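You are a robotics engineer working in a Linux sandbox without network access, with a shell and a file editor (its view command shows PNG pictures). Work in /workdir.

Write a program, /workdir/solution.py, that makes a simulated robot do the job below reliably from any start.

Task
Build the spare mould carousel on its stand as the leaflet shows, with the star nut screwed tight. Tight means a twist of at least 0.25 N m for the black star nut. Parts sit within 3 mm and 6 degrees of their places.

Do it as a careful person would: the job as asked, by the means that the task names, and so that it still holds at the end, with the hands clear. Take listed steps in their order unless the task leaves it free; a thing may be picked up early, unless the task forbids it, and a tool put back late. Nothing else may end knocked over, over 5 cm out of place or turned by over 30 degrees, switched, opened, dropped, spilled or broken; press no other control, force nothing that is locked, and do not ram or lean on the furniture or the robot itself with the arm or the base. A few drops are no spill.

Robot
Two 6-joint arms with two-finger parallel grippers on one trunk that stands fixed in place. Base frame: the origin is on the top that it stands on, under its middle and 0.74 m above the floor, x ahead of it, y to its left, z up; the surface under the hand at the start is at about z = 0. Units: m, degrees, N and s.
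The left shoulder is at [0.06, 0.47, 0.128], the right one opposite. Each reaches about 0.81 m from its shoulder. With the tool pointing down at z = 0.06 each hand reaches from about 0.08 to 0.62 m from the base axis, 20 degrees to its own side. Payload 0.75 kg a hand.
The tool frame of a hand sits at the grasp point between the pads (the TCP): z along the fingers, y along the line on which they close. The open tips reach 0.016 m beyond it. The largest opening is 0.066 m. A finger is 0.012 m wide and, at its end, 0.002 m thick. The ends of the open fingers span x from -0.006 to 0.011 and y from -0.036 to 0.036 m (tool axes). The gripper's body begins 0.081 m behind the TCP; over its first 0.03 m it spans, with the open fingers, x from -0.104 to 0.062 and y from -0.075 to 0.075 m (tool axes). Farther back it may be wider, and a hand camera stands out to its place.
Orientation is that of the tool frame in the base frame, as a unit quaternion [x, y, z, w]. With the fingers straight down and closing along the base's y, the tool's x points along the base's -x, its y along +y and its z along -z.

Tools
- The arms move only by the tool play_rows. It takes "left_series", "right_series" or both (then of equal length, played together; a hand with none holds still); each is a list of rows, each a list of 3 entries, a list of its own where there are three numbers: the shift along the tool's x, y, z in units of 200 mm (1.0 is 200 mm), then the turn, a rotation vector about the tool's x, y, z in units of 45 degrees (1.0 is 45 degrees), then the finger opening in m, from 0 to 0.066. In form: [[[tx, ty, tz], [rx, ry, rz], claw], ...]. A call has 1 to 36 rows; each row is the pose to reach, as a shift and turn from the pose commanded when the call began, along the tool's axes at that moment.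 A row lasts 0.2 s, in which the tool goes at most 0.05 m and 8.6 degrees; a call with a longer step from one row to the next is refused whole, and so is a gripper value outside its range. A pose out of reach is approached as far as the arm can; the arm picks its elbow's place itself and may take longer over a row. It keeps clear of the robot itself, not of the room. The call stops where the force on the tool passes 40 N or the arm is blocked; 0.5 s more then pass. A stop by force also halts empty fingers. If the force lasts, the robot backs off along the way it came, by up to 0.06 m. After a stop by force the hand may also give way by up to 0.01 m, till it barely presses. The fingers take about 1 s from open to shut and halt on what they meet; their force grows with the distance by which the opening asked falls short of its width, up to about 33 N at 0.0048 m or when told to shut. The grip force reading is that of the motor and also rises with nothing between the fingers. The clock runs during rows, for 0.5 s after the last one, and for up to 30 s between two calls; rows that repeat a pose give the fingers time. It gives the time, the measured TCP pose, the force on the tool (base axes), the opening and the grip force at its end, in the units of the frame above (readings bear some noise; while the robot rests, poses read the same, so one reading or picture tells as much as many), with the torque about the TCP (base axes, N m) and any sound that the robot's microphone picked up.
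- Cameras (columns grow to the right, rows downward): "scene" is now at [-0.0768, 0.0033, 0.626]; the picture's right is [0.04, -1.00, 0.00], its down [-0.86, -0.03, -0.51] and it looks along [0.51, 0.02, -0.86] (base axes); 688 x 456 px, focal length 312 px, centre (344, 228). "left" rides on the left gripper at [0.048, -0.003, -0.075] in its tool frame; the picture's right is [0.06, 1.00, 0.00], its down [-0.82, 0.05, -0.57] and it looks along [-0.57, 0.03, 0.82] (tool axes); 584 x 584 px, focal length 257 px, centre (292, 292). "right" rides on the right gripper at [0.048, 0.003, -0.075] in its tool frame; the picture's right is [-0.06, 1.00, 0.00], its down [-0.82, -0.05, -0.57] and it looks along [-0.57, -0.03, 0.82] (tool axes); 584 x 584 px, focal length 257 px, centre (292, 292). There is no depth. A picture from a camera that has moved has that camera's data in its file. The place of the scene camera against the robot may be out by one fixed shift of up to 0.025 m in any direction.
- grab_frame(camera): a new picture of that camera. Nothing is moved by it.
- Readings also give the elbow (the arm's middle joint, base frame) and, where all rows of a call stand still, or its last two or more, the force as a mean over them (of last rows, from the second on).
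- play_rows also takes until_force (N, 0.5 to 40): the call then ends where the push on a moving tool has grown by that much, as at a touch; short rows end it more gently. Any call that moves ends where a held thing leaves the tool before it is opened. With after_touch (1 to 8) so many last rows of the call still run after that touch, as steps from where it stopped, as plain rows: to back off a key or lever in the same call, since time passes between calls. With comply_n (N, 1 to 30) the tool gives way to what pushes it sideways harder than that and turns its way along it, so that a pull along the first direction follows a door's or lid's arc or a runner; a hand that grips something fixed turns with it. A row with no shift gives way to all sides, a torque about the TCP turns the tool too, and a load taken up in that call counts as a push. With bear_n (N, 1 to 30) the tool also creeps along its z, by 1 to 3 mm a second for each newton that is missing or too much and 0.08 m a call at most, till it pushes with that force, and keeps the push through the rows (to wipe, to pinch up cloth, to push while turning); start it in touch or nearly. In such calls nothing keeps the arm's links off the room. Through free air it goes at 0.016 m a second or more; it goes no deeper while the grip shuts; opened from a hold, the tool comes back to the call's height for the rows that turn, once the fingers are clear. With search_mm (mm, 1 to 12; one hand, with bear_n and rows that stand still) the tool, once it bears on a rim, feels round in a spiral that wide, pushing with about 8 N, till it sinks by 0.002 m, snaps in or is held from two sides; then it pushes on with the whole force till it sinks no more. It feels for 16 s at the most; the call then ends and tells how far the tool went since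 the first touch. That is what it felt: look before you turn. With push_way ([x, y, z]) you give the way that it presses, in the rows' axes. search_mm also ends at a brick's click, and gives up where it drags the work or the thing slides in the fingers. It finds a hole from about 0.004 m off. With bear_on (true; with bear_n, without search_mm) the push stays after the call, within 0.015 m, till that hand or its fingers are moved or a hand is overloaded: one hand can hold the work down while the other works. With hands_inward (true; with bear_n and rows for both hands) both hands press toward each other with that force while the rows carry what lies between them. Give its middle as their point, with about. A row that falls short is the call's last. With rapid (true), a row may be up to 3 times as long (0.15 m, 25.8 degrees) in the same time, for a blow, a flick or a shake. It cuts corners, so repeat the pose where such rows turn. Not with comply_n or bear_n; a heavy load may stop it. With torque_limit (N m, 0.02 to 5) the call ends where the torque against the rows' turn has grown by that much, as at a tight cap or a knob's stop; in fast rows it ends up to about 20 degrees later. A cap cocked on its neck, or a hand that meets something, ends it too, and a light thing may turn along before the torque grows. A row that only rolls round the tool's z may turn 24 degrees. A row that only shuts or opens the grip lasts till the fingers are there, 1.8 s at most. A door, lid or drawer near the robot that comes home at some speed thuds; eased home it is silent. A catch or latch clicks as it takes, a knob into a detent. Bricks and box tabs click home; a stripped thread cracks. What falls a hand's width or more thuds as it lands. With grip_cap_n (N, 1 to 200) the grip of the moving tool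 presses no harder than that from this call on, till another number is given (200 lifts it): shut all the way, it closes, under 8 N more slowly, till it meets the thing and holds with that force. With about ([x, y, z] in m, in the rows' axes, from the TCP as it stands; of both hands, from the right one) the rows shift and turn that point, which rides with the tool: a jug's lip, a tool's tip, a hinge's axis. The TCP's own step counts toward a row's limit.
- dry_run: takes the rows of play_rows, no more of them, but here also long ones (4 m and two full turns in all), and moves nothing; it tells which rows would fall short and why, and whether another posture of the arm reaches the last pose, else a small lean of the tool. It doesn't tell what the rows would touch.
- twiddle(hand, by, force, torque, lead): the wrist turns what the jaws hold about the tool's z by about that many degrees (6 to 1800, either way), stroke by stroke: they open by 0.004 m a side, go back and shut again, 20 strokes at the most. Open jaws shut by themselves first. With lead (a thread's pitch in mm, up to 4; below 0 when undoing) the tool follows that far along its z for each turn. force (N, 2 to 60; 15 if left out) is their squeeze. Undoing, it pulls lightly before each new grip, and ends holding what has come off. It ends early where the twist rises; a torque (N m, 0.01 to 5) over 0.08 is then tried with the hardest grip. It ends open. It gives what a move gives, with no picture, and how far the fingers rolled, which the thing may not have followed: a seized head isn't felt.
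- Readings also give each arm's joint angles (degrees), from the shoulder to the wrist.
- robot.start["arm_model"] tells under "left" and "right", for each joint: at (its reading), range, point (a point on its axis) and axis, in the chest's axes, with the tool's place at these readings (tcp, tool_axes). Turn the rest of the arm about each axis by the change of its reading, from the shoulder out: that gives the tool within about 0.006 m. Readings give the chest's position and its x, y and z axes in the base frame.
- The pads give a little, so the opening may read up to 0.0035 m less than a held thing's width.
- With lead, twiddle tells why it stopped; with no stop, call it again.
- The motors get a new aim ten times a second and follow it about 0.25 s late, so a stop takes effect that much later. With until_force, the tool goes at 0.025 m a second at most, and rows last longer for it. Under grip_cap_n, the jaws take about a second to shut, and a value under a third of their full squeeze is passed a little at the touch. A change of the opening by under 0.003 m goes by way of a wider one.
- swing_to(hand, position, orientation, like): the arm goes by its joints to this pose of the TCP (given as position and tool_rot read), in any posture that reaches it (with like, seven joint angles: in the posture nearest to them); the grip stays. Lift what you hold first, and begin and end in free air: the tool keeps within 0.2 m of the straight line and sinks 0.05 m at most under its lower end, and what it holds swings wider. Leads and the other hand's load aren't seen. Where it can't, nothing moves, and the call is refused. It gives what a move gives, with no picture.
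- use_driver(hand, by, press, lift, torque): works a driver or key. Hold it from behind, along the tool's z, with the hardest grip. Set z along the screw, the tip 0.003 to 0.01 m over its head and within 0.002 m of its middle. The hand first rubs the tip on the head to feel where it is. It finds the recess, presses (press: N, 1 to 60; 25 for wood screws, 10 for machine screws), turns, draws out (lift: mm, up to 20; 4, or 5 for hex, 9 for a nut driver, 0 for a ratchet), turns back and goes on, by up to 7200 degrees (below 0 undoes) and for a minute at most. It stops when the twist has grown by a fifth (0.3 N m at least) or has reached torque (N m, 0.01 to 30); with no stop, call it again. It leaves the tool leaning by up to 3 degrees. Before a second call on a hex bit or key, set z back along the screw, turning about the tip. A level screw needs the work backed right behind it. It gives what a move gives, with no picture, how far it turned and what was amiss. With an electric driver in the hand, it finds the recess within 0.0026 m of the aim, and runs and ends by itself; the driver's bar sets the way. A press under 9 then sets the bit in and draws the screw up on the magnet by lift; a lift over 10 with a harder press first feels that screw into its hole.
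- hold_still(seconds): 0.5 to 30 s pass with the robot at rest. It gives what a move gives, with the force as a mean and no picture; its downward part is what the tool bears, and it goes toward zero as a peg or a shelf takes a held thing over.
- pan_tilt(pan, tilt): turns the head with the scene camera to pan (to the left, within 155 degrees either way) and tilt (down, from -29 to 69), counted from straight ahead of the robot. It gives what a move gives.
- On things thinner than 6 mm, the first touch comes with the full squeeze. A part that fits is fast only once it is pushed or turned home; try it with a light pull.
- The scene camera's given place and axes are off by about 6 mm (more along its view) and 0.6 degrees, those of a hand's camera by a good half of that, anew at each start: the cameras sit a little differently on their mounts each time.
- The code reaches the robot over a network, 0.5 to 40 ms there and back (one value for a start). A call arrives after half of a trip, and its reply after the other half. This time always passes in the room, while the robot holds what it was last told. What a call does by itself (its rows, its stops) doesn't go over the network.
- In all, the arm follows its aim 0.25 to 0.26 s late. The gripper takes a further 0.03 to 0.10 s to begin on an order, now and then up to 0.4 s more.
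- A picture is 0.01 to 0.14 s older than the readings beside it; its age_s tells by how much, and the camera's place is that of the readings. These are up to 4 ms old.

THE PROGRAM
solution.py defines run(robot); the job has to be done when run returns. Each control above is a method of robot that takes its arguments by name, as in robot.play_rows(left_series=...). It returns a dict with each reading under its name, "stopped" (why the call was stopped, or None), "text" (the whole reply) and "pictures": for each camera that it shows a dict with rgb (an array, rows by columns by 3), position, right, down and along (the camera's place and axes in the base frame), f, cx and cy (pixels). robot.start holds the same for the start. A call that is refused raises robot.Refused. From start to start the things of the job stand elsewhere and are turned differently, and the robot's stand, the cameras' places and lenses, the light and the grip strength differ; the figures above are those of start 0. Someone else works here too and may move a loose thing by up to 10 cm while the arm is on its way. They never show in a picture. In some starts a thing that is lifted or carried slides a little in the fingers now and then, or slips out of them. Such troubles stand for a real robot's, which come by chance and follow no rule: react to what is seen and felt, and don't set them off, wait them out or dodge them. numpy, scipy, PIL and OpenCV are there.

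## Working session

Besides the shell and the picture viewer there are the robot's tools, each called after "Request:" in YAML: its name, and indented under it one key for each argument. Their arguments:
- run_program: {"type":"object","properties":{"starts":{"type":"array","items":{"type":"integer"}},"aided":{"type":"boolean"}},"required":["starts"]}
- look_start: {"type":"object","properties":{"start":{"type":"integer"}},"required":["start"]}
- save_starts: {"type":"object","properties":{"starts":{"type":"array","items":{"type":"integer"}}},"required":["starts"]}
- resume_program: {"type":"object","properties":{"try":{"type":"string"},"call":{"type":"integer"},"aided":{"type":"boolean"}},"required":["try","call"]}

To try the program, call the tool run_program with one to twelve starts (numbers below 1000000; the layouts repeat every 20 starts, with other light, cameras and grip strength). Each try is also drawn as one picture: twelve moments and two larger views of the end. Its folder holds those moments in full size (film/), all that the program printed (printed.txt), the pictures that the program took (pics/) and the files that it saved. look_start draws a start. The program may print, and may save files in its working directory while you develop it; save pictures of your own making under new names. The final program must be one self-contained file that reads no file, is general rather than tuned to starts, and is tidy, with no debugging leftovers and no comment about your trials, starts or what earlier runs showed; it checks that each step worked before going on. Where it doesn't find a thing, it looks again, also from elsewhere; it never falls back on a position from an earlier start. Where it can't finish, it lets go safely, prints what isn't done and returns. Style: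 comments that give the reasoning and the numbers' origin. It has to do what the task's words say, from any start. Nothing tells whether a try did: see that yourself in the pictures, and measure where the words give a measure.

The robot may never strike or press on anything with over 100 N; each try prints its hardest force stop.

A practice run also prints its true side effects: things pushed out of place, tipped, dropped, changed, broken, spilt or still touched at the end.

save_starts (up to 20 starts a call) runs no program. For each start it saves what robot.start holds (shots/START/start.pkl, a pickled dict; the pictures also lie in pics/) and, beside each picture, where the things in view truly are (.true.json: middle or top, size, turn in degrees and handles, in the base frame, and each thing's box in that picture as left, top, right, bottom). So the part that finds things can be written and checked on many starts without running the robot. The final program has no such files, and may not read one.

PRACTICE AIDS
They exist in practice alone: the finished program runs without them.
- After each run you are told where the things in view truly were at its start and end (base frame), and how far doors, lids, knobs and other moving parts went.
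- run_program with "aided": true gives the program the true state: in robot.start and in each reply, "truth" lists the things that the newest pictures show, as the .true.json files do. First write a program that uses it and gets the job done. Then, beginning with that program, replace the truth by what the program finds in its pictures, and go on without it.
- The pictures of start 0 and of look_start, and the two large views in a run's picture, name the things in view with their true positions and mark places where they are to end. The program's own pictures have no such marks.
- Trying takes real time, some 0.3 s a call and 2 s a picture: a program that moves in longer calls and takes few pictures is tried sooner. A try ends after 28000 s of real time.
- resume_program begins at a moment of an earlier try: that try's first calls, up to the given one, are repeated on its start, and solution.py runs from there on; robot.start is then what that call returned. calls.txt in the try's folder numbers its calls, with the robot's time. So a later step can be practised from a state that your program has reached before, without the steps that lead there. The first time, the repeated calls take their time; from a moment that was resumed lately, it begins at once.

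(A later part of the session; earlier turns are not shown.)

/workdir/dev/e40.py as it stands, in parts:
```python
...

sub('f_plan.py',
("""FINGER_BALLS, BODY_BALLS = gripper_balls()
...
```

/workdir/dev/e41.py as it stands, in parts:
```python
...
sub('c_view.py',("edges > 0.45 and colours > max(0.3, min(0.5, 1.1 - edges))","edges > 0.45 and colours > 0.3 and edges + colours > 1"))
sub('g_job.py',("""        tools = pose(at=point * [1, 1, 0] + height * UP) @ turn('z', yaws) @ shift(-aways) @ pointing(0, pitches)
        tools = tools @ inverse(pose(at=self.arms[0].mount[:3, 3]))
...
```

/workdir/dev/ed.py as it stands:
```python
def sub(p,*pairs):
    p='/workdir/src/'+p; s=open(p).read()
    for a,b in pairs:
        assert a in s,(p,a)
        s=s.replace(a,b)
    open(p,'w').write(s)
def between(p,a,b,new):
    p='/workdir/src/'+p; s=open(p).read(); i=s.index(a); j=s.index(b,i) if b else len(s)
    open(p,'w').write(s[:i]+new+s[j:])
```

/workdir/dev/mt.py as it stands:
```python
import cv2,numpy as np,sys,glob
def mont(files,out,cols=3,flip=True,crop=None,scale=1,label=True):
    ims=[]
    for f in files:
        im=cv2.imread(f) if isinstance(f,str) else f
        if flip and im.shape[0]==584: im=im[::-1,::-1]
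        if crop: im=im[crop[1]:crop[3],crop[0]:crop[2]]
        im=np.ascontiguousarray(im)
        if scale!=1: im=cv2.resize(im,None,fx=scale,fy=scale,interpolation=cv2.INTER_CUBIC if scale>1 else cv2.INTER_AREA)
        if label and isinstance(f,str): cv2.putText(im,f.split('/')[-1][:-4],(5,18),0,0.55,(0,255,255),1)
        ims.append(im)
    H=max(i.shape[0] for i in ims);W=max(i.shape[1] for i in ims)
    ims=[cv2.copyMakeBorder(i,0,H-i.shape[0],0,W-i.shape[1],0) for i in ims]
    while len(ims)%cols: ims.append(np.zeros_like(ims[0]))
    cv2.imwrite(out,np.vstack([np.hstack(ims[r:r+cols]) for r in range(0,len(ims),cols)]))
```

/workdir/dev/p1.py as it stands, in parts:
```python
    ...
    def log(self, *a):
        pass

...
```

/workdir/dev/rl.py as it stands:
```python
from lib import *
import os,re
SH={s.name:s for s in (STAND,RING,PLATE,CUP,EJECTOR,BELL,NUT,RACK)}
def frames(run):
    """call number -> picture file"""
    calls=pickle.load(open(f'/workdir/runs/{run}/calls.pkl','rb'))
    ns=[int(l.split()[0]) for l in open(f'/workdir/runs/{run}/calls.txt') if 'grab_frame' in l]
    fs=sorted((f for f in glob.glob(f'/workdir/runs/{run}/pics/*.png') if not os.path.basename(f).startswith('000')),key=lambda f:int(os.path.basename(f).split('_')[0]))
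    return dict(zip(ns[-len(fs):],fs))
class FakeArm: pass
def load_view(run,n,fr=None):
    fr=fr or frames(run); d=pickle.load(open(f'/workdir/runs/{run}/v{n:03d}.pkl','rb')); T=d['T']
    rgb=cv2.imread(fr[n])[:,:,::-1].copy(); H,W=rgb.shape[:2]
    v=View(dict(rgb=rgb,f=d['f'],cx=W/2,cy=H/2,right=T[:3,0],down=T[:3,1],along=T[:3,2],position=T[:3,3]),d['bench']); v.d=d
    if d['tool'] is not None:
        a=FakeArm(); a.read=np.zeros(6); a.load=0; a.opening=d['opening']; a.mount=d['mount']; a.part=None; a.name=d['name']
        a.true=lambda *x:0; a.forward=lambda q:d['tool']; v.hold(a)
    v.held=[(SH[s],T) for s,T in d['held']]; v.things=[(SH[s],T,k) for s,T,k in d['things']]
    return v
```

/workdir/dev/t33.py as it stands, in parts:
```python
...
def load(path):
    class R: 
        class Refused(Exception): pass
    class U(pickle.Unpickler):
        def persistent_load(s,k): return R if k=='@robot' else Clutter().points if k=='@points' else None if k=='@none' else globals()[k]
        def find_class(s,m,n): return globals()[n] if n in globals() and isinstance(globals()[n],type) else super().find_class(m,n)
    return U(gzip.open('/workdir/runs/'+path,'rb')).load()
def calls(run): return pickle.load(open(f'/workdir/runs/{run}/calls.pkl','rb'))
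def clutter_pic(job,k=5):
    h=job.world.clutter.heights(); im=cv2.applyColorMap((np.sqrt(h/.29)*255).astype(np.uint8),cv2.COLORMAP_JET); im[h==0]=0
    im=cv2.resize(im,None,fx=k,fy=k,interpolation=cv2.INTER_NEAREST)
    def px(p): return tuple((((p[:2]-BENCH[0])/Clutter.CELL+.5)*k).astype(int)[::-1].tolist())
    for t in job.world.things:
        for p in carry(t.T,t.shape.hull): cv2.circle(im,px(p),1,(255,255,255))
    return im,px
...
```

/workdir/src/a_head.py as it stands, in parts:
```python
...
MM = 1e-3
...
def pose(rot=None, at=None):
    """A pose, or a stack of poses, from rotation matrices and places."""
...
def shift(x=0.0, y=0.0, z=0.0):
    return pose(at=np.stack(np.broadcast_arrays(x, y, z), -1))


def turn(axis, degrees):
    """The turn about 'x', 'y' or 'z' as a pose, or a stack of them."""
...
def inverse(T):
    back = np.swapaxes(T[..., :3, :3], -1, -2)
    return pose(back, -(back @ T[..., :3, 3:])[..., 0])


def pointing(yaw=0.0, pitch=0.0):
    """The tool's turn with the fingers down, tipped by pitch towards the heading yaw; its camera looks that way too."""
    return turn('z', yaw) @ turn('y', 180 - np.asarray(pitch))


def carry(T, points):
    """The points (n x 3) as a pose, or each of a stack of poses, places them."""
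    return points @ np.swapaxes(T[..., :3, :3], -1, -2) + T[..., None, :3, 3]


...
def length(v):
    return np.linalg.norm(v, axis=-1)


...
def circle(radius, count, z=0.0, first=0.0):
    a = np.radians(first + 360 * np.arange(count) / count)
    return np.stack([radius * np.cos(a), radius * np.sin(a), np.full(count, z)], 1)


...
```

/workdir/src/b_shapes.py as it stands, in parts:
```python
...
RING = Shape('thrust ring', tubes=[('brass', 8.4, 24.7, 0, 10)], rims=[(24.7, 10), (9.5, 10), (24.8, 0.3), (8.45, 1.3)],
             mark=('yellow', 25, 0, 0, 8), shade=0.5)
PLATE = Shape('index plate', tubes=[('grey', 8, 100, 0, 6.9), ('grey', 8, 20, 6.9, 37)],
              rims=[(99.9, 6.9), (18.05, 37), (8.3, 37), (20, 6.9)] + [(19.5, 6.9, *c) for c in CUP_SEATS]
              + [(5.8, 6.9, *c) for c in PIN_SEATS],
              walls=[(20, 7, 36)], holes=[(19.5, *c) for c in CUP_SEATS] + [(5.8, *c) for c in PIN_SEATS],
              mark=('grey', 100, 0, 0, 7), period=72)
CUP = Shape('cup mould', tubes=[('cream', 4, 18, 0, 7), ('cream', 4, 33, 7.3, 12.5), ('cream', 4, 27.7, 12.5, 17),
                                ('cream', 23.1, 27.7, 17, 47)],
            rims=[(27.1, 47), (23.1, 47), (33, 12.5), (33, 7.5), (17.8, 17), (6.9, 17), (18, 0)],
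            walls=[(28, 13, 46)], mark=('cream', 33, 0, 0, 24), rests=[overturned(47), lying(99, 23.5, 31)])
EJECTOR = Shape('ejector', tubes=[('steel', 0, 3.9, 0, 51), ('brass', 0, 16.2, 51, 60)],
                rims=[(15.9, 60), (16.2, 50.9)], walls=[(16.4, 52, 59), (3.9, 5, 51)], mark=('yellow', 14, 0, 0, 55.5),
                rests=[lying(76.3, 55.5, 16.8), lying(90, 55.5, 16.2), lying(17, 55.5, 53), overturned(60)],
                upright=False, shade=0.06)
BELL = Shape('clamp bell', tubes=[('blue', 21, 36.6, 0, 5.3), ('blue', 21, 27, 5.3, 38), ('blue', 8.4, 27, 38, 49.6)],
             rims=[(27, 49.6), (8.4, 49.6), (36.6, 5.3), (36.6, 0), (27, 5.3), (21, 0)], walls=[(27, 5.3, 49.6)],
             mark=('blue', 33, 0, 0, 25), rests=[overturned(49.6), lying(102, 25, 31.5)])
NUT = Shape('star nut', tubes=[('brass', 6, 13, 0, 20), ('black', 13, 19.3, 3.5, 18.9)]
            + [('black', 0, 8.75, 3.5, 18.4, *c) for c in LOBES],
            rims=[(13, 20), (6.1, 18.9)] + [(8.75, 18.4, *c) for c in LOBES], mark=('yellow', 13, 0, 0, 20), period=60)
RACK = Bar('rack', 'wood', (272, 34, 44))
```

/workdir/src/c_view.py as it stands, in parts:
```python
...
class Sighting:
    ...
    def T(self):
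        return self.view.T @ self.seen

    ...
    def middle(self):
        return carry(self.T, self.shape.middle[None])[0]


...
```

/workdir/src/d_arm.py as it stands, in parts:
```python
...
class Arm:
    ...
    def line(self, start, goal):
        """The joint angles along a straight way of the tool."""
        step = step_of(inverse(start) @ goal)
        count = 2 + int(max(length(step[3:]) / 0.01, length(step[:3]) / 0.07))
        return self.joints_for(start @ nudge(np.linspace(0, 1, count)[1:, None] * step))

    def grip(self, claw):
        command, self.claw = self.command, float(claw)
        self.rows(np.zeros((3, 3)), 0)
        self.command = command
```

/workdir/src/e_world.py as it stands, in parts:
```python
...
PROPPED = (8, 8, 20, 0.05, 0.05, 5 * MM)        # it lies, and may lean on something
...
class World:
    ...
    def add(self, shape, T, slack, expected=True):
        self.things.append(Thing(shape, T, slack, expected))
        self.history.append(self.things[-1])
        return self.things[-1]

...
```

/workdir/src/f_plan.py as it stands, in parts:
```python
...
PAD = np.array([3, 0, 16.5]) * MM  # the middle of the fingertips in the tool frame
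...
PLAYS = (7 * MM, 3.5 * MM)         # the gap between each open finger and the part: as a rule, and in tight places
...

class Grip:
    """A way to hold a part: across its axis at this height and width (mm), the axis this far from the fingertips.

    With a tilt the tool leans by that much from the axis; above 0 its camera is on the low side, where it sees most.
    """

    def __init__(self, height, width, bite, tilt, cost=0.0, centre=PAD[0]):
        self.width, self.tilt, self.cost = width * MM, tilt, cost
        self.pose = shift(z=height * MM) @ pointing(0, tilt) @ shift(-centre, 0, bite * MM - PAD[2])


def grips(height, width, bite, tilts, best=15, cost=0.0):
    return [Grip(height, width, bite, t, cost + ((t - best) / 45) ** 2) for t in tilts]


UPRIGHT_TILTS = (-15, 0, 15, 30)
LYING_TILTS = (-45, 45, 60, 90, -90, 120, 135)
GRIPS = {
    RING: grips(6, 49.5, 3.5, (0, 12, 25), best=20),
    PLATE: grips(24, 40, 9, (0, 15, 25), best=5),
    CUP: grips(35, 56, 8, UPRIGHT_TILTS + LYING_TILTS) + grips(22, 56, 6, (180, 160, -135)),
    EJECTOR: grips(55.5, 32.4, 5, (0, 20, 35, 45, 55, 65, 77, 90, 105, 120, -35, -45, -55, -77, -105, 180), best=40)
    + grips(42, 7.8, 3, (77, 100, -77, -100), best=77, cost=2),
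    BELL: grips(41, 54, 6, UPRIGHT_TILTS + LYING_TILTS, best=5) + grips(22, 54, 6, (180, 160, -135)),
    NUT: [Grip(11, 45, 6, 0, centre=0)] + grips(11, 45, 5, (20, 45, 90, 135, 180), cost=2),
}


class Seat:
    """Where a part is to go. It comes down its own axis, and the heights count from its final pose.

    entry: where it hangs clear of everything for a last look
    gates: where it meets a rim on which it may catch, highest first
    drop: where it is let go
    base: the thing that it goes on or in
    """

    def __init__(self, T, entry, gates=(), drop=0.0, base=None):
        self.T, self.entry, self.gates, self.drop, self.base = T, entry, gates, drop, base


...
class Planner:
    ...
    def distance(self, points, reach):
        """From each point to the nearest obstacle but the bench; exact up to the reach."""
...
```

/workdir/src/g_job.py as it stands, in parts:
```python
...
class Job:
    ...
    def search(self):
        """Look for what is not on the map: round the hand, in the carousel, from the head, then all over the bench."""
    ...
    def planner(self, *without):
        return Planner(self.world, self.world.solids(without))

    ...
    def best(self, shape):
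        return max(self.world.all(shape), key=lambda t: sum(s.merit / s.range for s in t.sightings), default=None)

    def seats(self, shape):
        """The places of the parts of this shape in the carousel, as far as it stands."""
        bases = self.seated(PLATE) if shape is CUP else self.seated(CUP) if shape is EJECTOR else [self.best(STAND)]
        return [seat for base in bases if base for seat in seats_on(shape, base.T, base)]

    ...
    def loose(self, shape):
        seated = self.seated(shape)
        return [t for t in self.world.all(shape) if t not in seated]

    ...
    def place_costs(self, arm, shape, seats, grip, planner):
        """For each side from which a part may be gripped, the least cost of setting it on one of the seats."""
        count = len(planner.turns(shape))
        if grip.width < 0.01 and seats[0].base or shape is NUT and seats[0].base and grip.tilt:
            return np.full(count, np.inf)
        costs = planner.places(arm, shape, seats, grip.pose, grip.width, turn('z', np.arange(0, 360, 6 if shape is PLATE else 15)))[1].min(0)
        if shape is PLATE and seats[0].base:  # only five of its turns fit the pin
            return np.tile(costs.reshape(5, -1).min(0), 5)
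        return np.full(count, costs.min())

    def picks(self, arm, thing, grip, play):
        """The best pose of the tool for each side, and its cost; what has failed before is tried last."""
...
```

```bash
cd /workdir; for s in 61 66 68; do echo == $s; grep -E 'PLAN ej|TROUBLE|SEARCH|STRUCK|placed F|MISS|>>|pick ej| grip 0.0[0-3]|cpu' runs/017_start$s/log.txt | cut -c1-190 | awk '{k=$0; sub(/^ *[0-9]+ /,"",k); if(k!=p) print; p=k}' | head -60; done
```

```text
== 61
 25 PLAN ejector [ 0.32 -0.02  0.02] right tilt 65 cost 2.756 [ 0.34 -0.12  0.  ]
 27 pick ejector moved [0.57 0.13 0.22] room 1.065
 30 grip 0.0319
 38 PLAN ejector [ 0.38 -0.03  0.01] right tilt 55 cost 2.457 [ 0.06 -0.24  0.  ]
 40 pick ejector moved [ 0.04  0.02 -0.79] room 1.378
 43 grip 0.0318
 45    >> play_rows {} stopped in row 9 (right hand): the held thing left the tool; the commanded pose is now the measured one | right joints allow a turn about the tool's z of: [90.0, -250.
 45 TROUBLE the ejector has slipped out of the fingers
 47 SEARCH ['ejector']
 62    MISS left 5.462 load 0.14
 76 grip 0.0397
 99    MISS left 7.064 load 0.06
152    MISS left 5.032 load 0
183 PLAN ejector [ 0.17 -0.29  0.01] right tilt 35 cost 0.8961 final
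185 pick ejector moved [ 0.1   0.15 -0.27] room 1.034
188 grip 0.032
200 PLAN ejector [ 0.36 -0.14  0.01] right tilt 55 cost 1.528 final
203 pick ejector moved [0.05 0.   0.29] room 1.274
207 grip 0.0313
220 placed False [0. 0. 0. 0. 0. 0.]
223 PLAN ejector [ 0.26 -0.1   0.01] right tilt 65 cost 2.558 final
225 pick ejector moved [ 1.67 -0.81 -0.47] room -1
225 TROUBLE there is no room at the ejector
225 PLAN ejector [ 0.26 -0.1   0.01] right tilt 105 cost 3.806 [ 0.13 -0.18  0.  ]
227 pick ejector moved [-0.9   0.35  1.11] room 1.213
230 grip 0.0316
238 PLAN ejector [ 0.16 -0.18  0.01] right tilt 35 cost 2.959 final
240 pick ejector moved [-0.39  0.17  0.53] room 1.035
243 grip 0.0315
245    MISS right 5.742 load 0.08
252    MISS right 5.18 load 0
253 PLAN ejector [ 0.3  -0.37  0.01] right tilt 100 cost 4.521 [ 0.17 -0.2   0.  ]
256 pick ejector moved [ 0.02 -0.19  0.29] room 0.9358
260 grip 0.0067
261 TROUBLE the ejector cannot be set as it is held
262    >> play_rows {'until_force': 15} stopped in row 25 (right hand): the force on the tool changed by as much as was asked; the commanded pose now lies on the row's line, as far along as 
265 cpu 157.1 time 693.2
== 66
 42 PLAN ejector [ 0.29 -0.02  0.01] right tilt 55 cost 2.721 [ 0.1  -0.29  0.  ]
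 44 pick ejector moved [-0.17  0.46 -0.65] room 0.6485
 48 grip 0.0316
 95 grip 0.0392
 97    MISS left 7.304 load 0.45
121    MISS left 6.028 load 0
193 PLAN ejector [ 0.1  -0.26  0.01] right tilt 35 cost 1.334 final
197 pick ejector moved [-0.18 -0.15 -0.61] room 0.9511
200 grip 0.0317
215 PLAN ejector [ 0.09 -0.16  0.01] right tilt 90 cost 2.805 [ 0.15 -0.16  0.  ]
217 pick ejector moved [ 0.05 -0.22  0.58] room 1.396
221 grip 0.0312
230 PLAN ejector [ 0.18 -0.16  0.01] right tilt 35 cost 2.961 final
232 pick ejector moved [-0.71  0.45  1.06] room 1.034
236 grip 0.0315
238    MISS right 5.878 load 0.08
242    MISS right 5.141 load 0.08
243    MISS right 6.275 load 0.08
244    MISS right 6.103 load 0.08
251 PLAN ejector [ 0.52 -0.34  0.01] right tilt 90 cost 3.666 [ 0.34 -0.22  0.  ]
254 pick ejector moved [-0.8   0.74  0.65] room 0.6598
258 grip 0.0318
267 PLAN ejector [ 0.32 -0.2   0.01] right tilt 45 cost 3.134 final
269 pick ejector moved [ 0.74 -0.73  1.9 ] room 1.893
272 grip 0.0316
274    MISS right 5.91 load 0.08
283 placed False [0. 0. 0. 0. 0. 0.]
287 PLAN ejector [ 0.58 -0.29  0.01] right tilt 100 cost 4.771 [ 0.14 -0.27  0.  ]
291 pick ejector moved [-0.44  0.6  -0.78] room 0.7353
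295 grip 0.0066
297    >> play_rows {} stopped in row 8 (right hand): the held thing left the tool; the commanded pose is now the measured one | right joints allow a turn about the tool's z of: [220.0, -120
297 TROUBLE the ejector has slipped out of the fingers
299 SEARCH ['ejector']
342    MISS right 6.054 load 0
355 TROUBLE there is no way to take the ejector
359 PLAN ejector [ 0.67 -0.21  0.01] right tilt 90 cost 4.004 [ 0.14 -0.25  0.  ]
361 pick ejector moved [ 0.31  0.15 -1.16] room -1
361 TROUBLE there is no room at the ejector
361 PLAN ejector [ 0.67 -0.21  0.01] right tilt 90 cost 6.941 [ 0.14 -0.25  0.  ]
363 pick ejector moved [ 0.05  0.02 -1.41] room -1
363 TROUBLE there is no room at the ejector
363 PLAN ejector [ 0.67 -0.21  0.01] right tilt 90 cost 9.876 [ 0.14 -0.25  0.  ]
365 pick ejector moved [ 0.1  -0.09 -1.7 ] room -1
365 TROUBLE there is no room at the ejector
365 PLAN ejector [ 0.67 -0.21  0.01] right tilt -77 cost 11.52 [ 0.37 -0.16  0.  ]
368 pick ejector moved [ 0.31 -0.09 -1.76] room 0.2672
372 grip 0.0315
377    MISS right 5.024 load 0.08
382 PLAN ejector [ 0.34 -0.16  0.01] right tilt 35 cost 3.354 final
385 pick ejector moved [ 0.17 -0.04 -0.73] room 1.036
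389 grip 0.0317
404 TROUBLE there is no way to take the ejector
433 cpu 349.5 time 1244
== 68
 26 PLAN ejector [ 0.29 -0.01  0.01] right tilt 65 cost 2.785 [ 0.12 -0.31  0.  ]
 29 pick ejector moved [ 0.6  -0.52 -2.9 ] room -1
 29 TROUBLE there is no room at the ejector
 29 PLAN ejector [ 0.29 -0.01  0.01] right tilt 105 cost 6.057 [ 0.35 -0.2   0.  ]
 31 pick ejector moved [-2.09  0.38  0.98] room 0.4119
 34 grip 0.032
 46    MISS left 5.248 load 0
 81 grip 0.0396
119    MISS left 8.195 load 0.06
212    MISS right 7.035 load 0.06
221 PLAN ejector [ 0.23 -0.23  0.01] right tilt 35 cost 1.256 final
224 pick ejector moved [0.04 0.24 0.94] room 0.9508
228 grip 0.0318
244 PLAN ejector [ 0.38 -0.2   0.01] right tilt 55 cost 1.739 final
246 pick ejector moved [-0.3   0.02  0.68] room 0.8518
249 grip 0.0318
258 placed False [ 0.  0.  0.  0.  0. -0.]
261 PLAN ejector [0.33 0.49 0.01] left tilt 65 cost 4.506 final
263 TROUBLE the ejector is not where it was
263 PLAN ejector [ 0.04 -0.17  0.01] right tilt 65 cost 5.669 final
266 pick ejector moved [0.05 0.11 0.4 ] room 0.4042
269 grip 0.032
270    >> play_rows {} stopped in row 9 (right hand): the held thing left the tool; the commanded pose is now the measured one | right joints allow a turn about the tool's z of: [200.0, -140
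270 TROUBLE the ejector has slipped out of the fingers
272 PLAN ejector [ 0.58 -0.38  0.01] right tilt 100 cost 4.881 [ 0.36 -0.22  0.  ]
274 pick ejector moved [ 0.26 -0.15  0.22] room 0.8679
277 grip 0.0066
279    >> play_rows {} stopped in row 22 (right hand): the held thing left the tool; the commanded pose is now the measured one | right joints allow a turn about the tool's z of: [210.0, -13
279 TROUBLE the ejector has slipped out of the fingers
281 SEARCH ['ejector']
301 TROUBLE there is no way to take the ejector
301 SEARCH ['ejector']
312 PLAN ejector [ 0.02 -0.18  0.01] right tilt 65 cost 5.96 final
314 pick ejector moved [-0.86 -0.09 -1.64] room -1
314 TROUBLE there is no room at the ejector
314 PLAN ejector [ 0.02 -0.18  0.01] left tilt -55 cost 6.873 final
317 pick ejector moved [ 1.11 -0.52  1.74] room 0.5872
321 grip 0.0316
337 TROUBLE there is no way to take the ejector
394 cpu 328.9 time 1132
```

```bash
cd /workdir/dev; python3 - <<'E'
from mt import *
R='/workdir/runs/'
mont([R+'017_start61/o256.jpg',R+'017_start66/o291.jpg',R+'017_start68/o274.jpg',R+'017_start66/o217.jpg']+[sorted(glob.glob(R+'017_start66/o4*.jpg'))[k] for k in (-1,-2)]+[sorted(glob.glob(R+'017_start68/o3*.jpg'))[k] for k in (-1,-2)]+[R+'017_start61/o040.jpg'],'/workdir/view/a.png',3,scale=.9)
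E
cat > t40.py <<'E'
from t33 import *
ims=[]
for p in ['017_start61/s253.pkl']+[sorted(glob.glob(f'/workdir/runs/017_start{s}/s[0-9]*.pkl'))[-1].split('runs/')[1] for s in (66,68)]:
    job=load(p); im,px=clutter_pic(job,8); ims.append(im[::-1,::-1][150:-60,600:].copy()); print(p,[(t.middle.round(3),t.T[:3,2].round(2)) for t in job.loose(EJECTOR)],job.best(RACK).T[:3,[0,3]].T.round(3))
mont(ims,'/workdir/view/b.png',3,scale=.75)
E
python3 t40.py; ls ../runs/017_start61/s2*
```

```text
017_start61/s253.pkl [(array([ 0.299, -0.368,  0.011]), array([ 0.13, -0.96,  0.23])), (array([ 0.43 , -0.111,  0.03 ]), array([ 0.,  0., -1.]))] [[ 1.    -0.001  0.001]
 [ 0.348 -0.303 -0.   ]]
017_start66/s430.pkl [(array([ 0.382, -0.355,  0.012]), array([-0.56,  0.79,  0.25]))] [[ 1.     0.012 -0.   ]
 [ 0.352 -0.3    0.   ]]
017_start68/s389.pkl [(array([ 0.399, -0.346,  0.01 ]), array([-0.86, -0.45,  0.25])), (array([ 0.475, -0.268,  0.026]), array([ 0.04,  0.03, -1.  ]))] [[ 1.    -0.001 -0.001]
 [ 0.348 -0.306 -0.   ]]
../runs/017_start61/s200.pkl
../runs/017_start61/s220.pkl
../runs/017_start61/s225.pkl
../runs/017_start61/s238.pkl
../runs/017_start61/s253.pkl
../runs/017_start61/s261.pkl
```

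View /workdir/view/a.png

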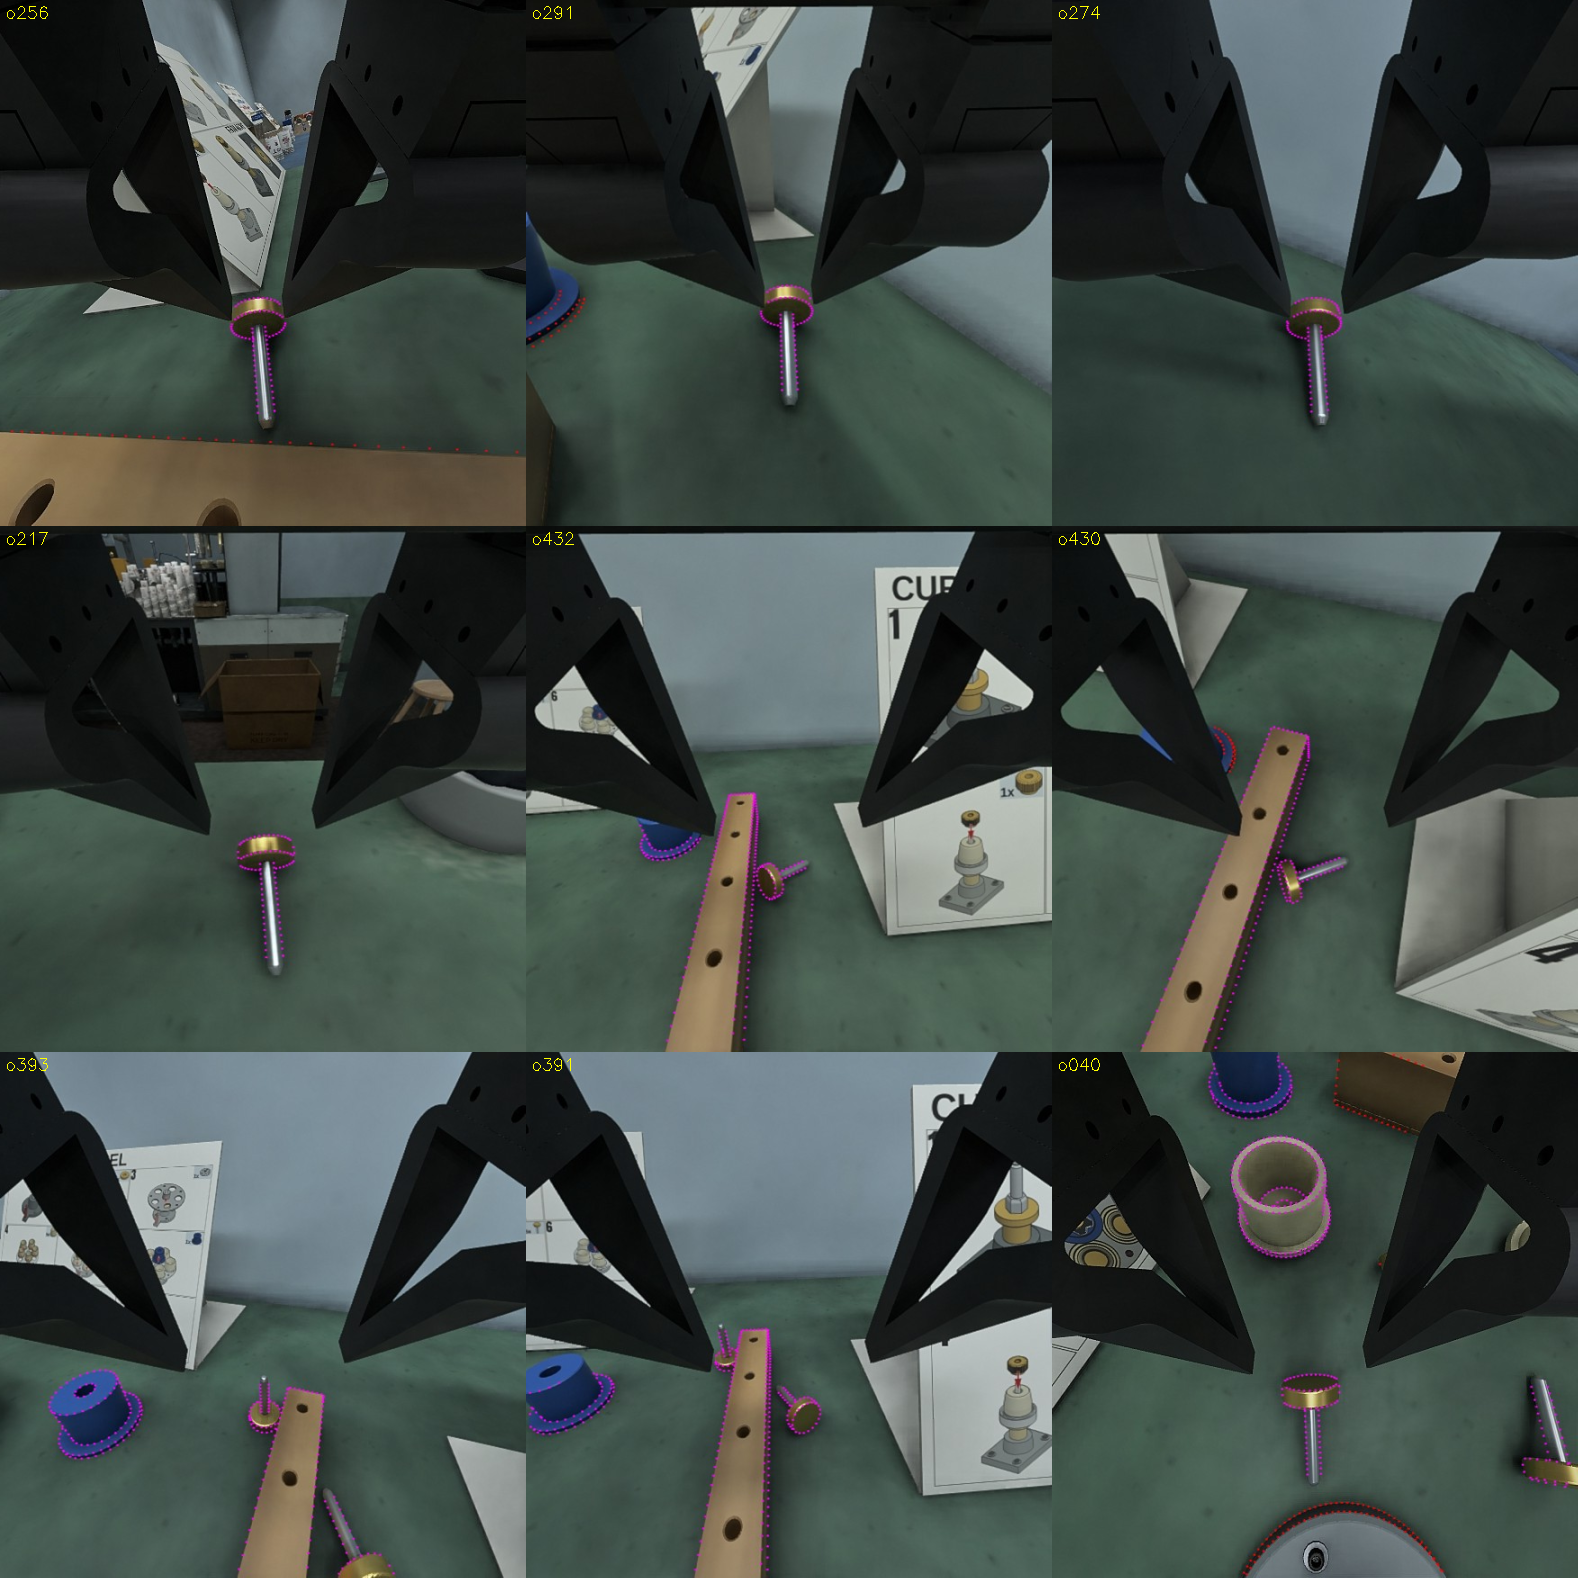

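View /workdir/view/b.png

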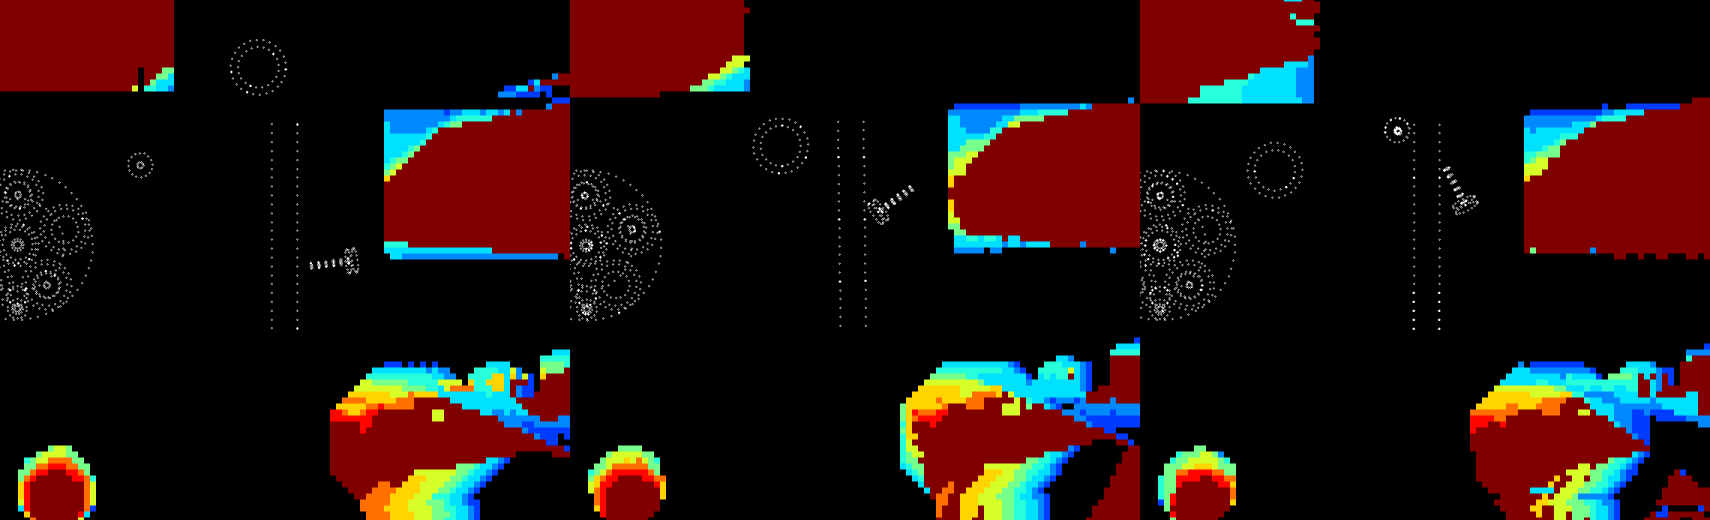

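```bash
cd /workdir/dev; cat > t41.py <<'E'
from t33 import *
np.set_printoptions(precision=1)
for run,a,b in (('017_start61',42,47),('017_start66',294,299),('017_start68',268,271),('017_start68',276,280),('017_start61',259,263)):
    C=calls(run); print('==',run)
    for i in range(a,b+1):
        n,k,r=C[i-1]
        if 'right_position' not in r: continue
        T=pose(Rotation.from_quat(r['right_tool_rot']).as_matrix(),r['right_position'])
        ej=[t for t in r.get('truth') or [] if 'ejector' in t['name']]
        e=min(ej,key=lambda t:length(np.array(t['centre'])-T[:3,3]),default=None)
        print(i,n,len(k.get('right_series',[])),'t',r['time_s'],'tool',T[:3,3]*1e3,'down',T[:3,2]*10,'w',r['right_width'],'F',r['right_grasp_force'],e and (np.array(e['centre'])*1e3,e['tilt'],carry(inverse(T),np.array([e['centre']]))[0]*1e3),(r['stopped'] or '')[:50])
        if r['stopped']: print('    ',[l for l in r['text'].split('\n') if 'sound' in l or 'micro' in l or 'heard' in l])
E
python3 t41.py
```

```text
== 017_start61
42 play_rows 10 t 118.5 tool [394.6 -62.6  23.9] down [-1.7  2.8 -9.4] w 0.0467 F 0.1 (array([380., -34.,  11.]), 75, array([26. ,  0.7, 22.8])) 
43 play_rows 3 t 119.8 tool [394.6 -62.6  23.9] down [-1.7  2.8 -9.4] w 0.0318 F 32.6 (array([380., -34.,  11.]), 75, array([26. ,  0.6, 22.8])) 
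44 play_rows 9 t 122.2 tool [395.5 -62.3  58.8] down [-1.7  2.8 -9.4] w 0.0318 F 32.7 (array([381., -33.,  46.]), 75, array([26.7,  1. , 22.8])) 
45 play_rows 28 t 124.5 tool [320.2 -74.7 102.8] down [-2.5  2.  -9.5] w 0.0001 F 25.9 (array([253., -99.,  11.]), 75, array([  7.8, -60.5,  99.1])) stopped in row 9 (right hand): the held thing left
     []
46 play_rows 7 t 127.5 tool [320.5 -71.6 129.7] down [-2.6  1.8 -9.5] w 0.0077 F 0.0 (array([253., -99.,  11.]), 75, array([ -3.1, -60.9, 125.2])) 
47 swing_to 0 t 128.2 tool [321.3 -70.9 129.9] down [-2.6  1.9 -9.5] w 0.0077 F 0.0 (array([253., -99.,  11.]), 75, array([ -2.9, -62.7, 125.1])) 
== 017_start66
294 play_rows 9 t 739.2 tool [ 577.1 -282.1   18.1] down [ 3.8  1.9 -9.1] w 0.0217 F 0.1 (array([ 578., -299.,   11.]), 76, array([17. , -6. ,  3.6])) 
295 play_rows 3 t 740.8 tool [ 577.6 -282.6   18. ] down [ 3.8  1.8 -9.1] w 0.0066 F 32.9 (array([ 577., -299.,   11.]), 76, array([17. , -4.6,  3.1])) 
296 play_rows 9 t 743.1 tool [ 578.7 -285.5   54.8] down [ 3.8  1.7 -9.1] w 0.0066 F 32.8 (array([ 578., -300.,   47.]), 76, array([15.5, -3.6,  4.3])) 
297 play_rows 23 t 745.4 tool [ 463.4 -233.   106.7] down [ 2.1  2.6 -9.4] w 0.0 F 25.8 (array([ 375., -360.,   11.]), 75, array([168.5,  57. ,  38.2])) stopped in row 8 (right hand): the held thing left
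     []
298 play_rows 7 t 747.6 tool [ 463.2 -229.1  133.7] down [ 2.1  2.5 -9.5] w 0.0081 F 0.0 (array([ 375., -360.,   11.]), 75, array([179.5,  58.9,  65.4])) 
299 swing_to 0 t 748.3 tool [ 463.2 -229.2  134.2] down [ 2.1  2.5 -9.5] w 0.0081 F 0.0 (array([ 375., -360.,   11.]), 75, array([179.5,  59.2,  65.9])) 
== 017_start68
268 play_rows 9 t 647.7 tool [  43.6 -144.7   30.6] down [-4.9 -2.  -8.5] w 0.0399 F 0.1 (array([  38., -174.,   11.]), 75, array([24.9, -3.1, 25.3])) 
269 play_rows 3 t 649.1 tool [  43.5 -144.4   30.6] down [-4.9 -2.  -8.5] w 0.032 F 23.6 (array([  38., -174.,   11.]), 76, array([25.3, -3.2, 25.3])) 
270 play_rows 9 t 651.8 tool [  43.4 -144.3   71.5] down [-4.9 -2.  -8.5] w 0.0003 F 18.9 (array([  23., -179.,   11.]), 75, array([ 22.1, -11. ,  68.3])) stopped in row 9 (right hand): the held thing left
     []
271 play_rows 7 t 653.9 tool [  43.  -146.5  105.2] down [-5.  -2.2 -8.4] w 0.0079 F 0.0 (array([  23., -179.,   11.]), 75, array([ 13.9, -29.7,  96.2])) 
== 017_start68
276 play_rows 10 t 680.1 tool [ 580.8 -372.5   24.5] down [ 3.6 -4.7 -8. ] w 0.022 F 0.0 (array([ 574., -374.,   11.]), 76, array([11.4,  4.2,  9.1])) 
277 play_rows 3 t 681.6 tool [ 581. -373.   25.] down [ 3.6 -4.8 -8. ] w 0.0066 F 24.4 (array([ 575., -376.,   11.]), 76, array([10.9,  3.3, 10.5])) 
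278 play_rows 9 t 684.0 tool [ 581.4 -372.3   62.6] down [ 3.6 -4.7 -8. ] w 0.0071 F 23.6 (array([ 576., -376.,   49.]), 76, array([10.3,  2.6, 10.8])) 
279 play_rows 27 t 689.1 tool [ 466.  -265.9  224.3] down [-0.2 -1.1 -9.9] w 0.0 F 18.8 (array([ 472., -266.,   30.]), 180, array([-24. ,  -0.5, 192.9])) stopped in row 22 (right hand): the held thing lef
     ['heard: thud']
280 play_rows 7 t 692.1 tool [ 466.7 -266.7  265.6] down [-0.1 -1.1 -9.9] w 0.0081 F 0.1 (array([ 472., -266.,   30.]), 180, array([-27.2,   3.9, 234. ])) 
== 017_start61
259 play_rows 5 t 668.1 tool [ 299.  -379.3   31.1] down [ 3.3 -3.6 -8.7] w 0.0215 F 0.1 (array([ 299., -370.,   11.]), 76, array([16.7, -3.4, 14.1])) 
260 play_rows 3 t 669.6 tool [ 299.7 -379.5   31.7] down [ 3.4 -3.6 -8.7] w 0.0067 F 32.8 (array([ 297., -372.,   11.]), 76, array([15.6, -6.5, 14.4])) 
261 play_rows 9 t 672.0 tool [ 297.9 -381.2   72.1] down [ 3.4 -3.7 -8.7] w 0.0063 F 33.3 (array([ 296., -374.,   50.]), 76, array([15.9, -6.2, 15.9])) 
262 play_rows 35 t 684.1 tool [ 304.4 -379.6   32.1] down [ 3.5 -3.6 -8.6] w 0.0066 F 33.2 (array([ 302., -373.,   11.]), 76, array([14.9, -6.8, 15. ])) stopped in row 25 (right hand): the force on the t
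     []
263 play_rows 7 t 686.6 tool [ 299.1 -384.    67.9] down [ 3.3 -3.7 -8.7] w 0.0148 F 0.0 (array([ 302., -374.,   11.]), 76, array([ 32.9, -10. ,  46.5])) 
```

```bash
cd /workdir; python3 - <<'E'
import re,glob,numpy as np
for f in sorted(glob.glob('runs/01[2-7]*/log.txt')):
    part=None;out=[];n=0
    for l in open(f):
        if ' PLAN ' in l: part=l.split()[2]+' '+re.search(r'tilt (\S+)',l).group(1)
        if ' grip ' in l: n+=1
        m=re.search(r'held \((.*?), (.*?), array\(\[(.*?)\]',l)
        if m:
            v=np.array(m.group(3).split(','),float)
            if np.abs(v[:3]).max()>3.5 or np.abs(v[3:]).max()>3: out.append((l.split()[0],part,m.group(1),v.round(1).tolist()))
        if 'slipped' in l and 'TROUBLE' in l: out.append((l.split()[0],part,'SLIP'))
    print(f,n)
    for o in out: print('    ',*o)
E
```

```text
runs/012_start20/log.txt 17
runs/012_start21/log.txt 17
     126 cup 15 SLIP
runs/012_start22/log.txt 16
runs/013_start20/log.txt 5
     398 star 0 SLIP
runs/014_start20/log.txt 0
runs/015_start20/log.txt 4
runs/016_start43/log.txt 19
     34 cup 15 0.95 [-2.3, -0.4, 0.2, 0.1, -2.8, -3.8]
     67 index 15 0.96 [-0.2, 0.2, -0.2, -0.1, -0.1, -4.6]
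     80 index 15 0.96 [0.4, -0.3, -0.3, 2.7, 3.1, 4.5]
runs/016_start47/log.txt 17
     37 ejector 65 0.57 [1.1, 5.1, -1.5, 1.4, -0.8, -0.1]
runs/016_start51/log.txt 19
     346 ejector -45 0.49 [5.9, -0.6, -0.4, 1.0, 3.9, 7.9]
     349 ejector -45 0.57 [5.3, -1.2, 0.0, 1.6, 4.4, -5.4]
runs/016_start54/log.txt 19
runs/017_start61/log.txt 14
     45 ejector 55 SLIP
     118 cup 15 0.97 [-0.1, -0.2, -0.0, -0.1, -0.1, -6.5]
     233 ejector 105 0.88 [0.2, -3.8, -0.0, 3.6, 0.2, 1.1]
runs/017_start62/log.txt 19
     238 ejector 65 0.92 [-0.6, -4.6, 0.0, 5.2, -0.7, -1.8]
runs/017_start66/log.txt 17
     37 cup 15 0.97 [3.0, -1.5, -0.2, 0.0, 0.9, -3.8]
     70 thrust 25 0.97 [7.2, 7.2, 0.0, -0.5, 0.5, 0.3]
     76 thrust 25 0.96 [4.4, 4.8, 0.1, -0.3, 0.4, 0.1]
     297 ejector 100 SLIP
runs/017_start68/log.txt 14
     270 ejector 65 SLIP
     279 ejector 100 SLIP
```

```bash
cd /workdir/dev; cat > e42.py <<'E'
from ed import *
between('f_plan.py',"class Grip:","class Seat:",'''class Grip:
    """A way to hold a part: across its axis at this height and width (mm), the fingertips a bite beyond the axis.

    With a tilt the tool leans by that much from the axis; above 0 its camera is on the low side, where it sees most.
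    With a roll of 90 degrees the jaws close along the axis. final: the part can be put into the carousel so.
    """

    def __init__(self, height, width, bite, tilt, cost=0.0, centre=PAD[0], roll=0, final=True):
        self.width, self.tilt, self.cost, self.final = width * MM, tilt, cost, final
        self.pose = shift(z=height * MM) @ pointing(0, tilt) @ turn('z', roll) @ shift(-centre, 0, bite * MM - PAD[2])


def grips(height, width, bite, tilts, best=15, cost=0.0, **more):
    return [Grip(height, width, bite, t, cost + min(((t - best) / 45) ** 2, 4), **more) for t in tilts]


UPRIGHT_TILTS = (-15, 0, 15, 30)
LYING_TILTS = (-45, 45, 60, 90, -90, 120, 135)
SIDE_TILTS = (55, 77, 100, 128, -55, -77, -100, -128)
# Each bite is as deep as the bench allows, so that a part which slides by some millimetres is still held.
GRIPS = {
    RING: grips(6, 49.5, 3.5, (0, 12, 25), best=20),
    PLATE: grips(24, 40, 12, (0, 15, 25), best=5),
    CUP: grips(35, 56, 11, UPRIGHT_TILTS + LYING_TILTS) + grips(22, 56, 8, (180, 160, -135)),
    # By the head's rim; in tight places also by the stem, or by the head's faces, to bring it into the open.
    EJECTOR: grips(55.5, 32.4, 11, (0, 20, 35, 45, 55, 65, 77, 90, 105, -55, -77), best=40)
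    + grips(55.5, 32.4, 5, (20, 35, 45, 55, 65, 77, 90, 105, 120, -35, -45, -55, -77, -105), best=40, cost=1.5)
    + [g for height, bite in ((40, 9), (29, 6.5), (18, 4))
       for g in grips(height, 7.8, bite, SIDE_TILTS, best=90, cost=3.5 - bite / 6, final=False)]
    + [Grip(55.5, 9, -5.5, 90, 2, roll=roll, final=False) for roll in (90, -90)],
    BELL: grips(41, 54, 10, UPRIGHT_TILTS + LYING_TILTS, best=5) + grips(22, 54, 8, (180, 160, -135)),
    NUT: [Grip(11, 45, 7, 0, centre=0)] + grips(11, 45, 5, (20, 45, 90, 135, 180), cost=2, final=False),
}


''')
sub('g_job.py',("        if grip.width < 0.01 and seats[0].base or shape is NUT and seats[0].base and grip.tilt:\n","        if seats[0].base and not grip.final:\n"))
E
python3 e42.py; cat > t42.py <<'E'
from t33 import *
import time,collections
np.set_printoptions(precision=3)
job=load('017_start68/s389.pkl'); w=job.world
for t in job.loose(EJECTOR): w.things.remove(t)
rng=np.random.default_rng(int(sys.argv[1])); im,px=clutter_pic(job,8); res=collections.Counter(); bad=[]
G=sorted(GRIPS[EJECTOR],key=lambda g:g.cost); t0=time.time()
while sum(res.values())<int(sys.argv[2]):
    up=rng.random()<.2
    p=np.r_[rng.uniform(.02,.62),rng.uniform(-.44,-.24) if rng.random()<.7 else rng.uniform(-.44,.44),0]
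    T=pose(at=p)@turn('z',rng.random()*360)@EJECTOR.rests[3 if up else 0][0]
    if job.planner().distance(carry(T,EJECTOR.hull),.01).min()<0: continue
    t=w.add(EJECTOR,T,PROPPED); got=None
    for g in G:
        if up and abs(g.tilt)>130: continue
        for play in PLAYS:
            for arm in job.arms:
                if not got and np.isfinite(job.picks(arm,t,g,play)[1].min()): got=g
    w.things.remove(t)
    k='none' if not got else 'head' if got.final else 'face' if got.width>.008 else 'stem'
    res[k,up]+=1
    if k!='head':
        col={'none':(255,0,255),'face':(255,255,0),'stem':(0,255,0)}[k]
        cv2.line(im,px(T[:3,3]),px(carry(T,EJECTOR.mark[2][None])[0]),col,2); cv2.circle(im,px(carry(T,EJECTOR.mark[2][None])[0]),12 if up else 6,col,2)
    if k=='none': bad.append(T)
print(res,time.time()-t0); pickle.dump(bad,open('bad.pkl','wb'))
cv2.imwrite('/workdir/view/a.png',im[::-1,::-1])
E
python3 t42.py 0 400
```

```text
Counter({('head', False): 245, ('stem', True): 75, ('face', False): 70, ('stem', False): 7, ('none', False): 3}) 72.84657716751099
```

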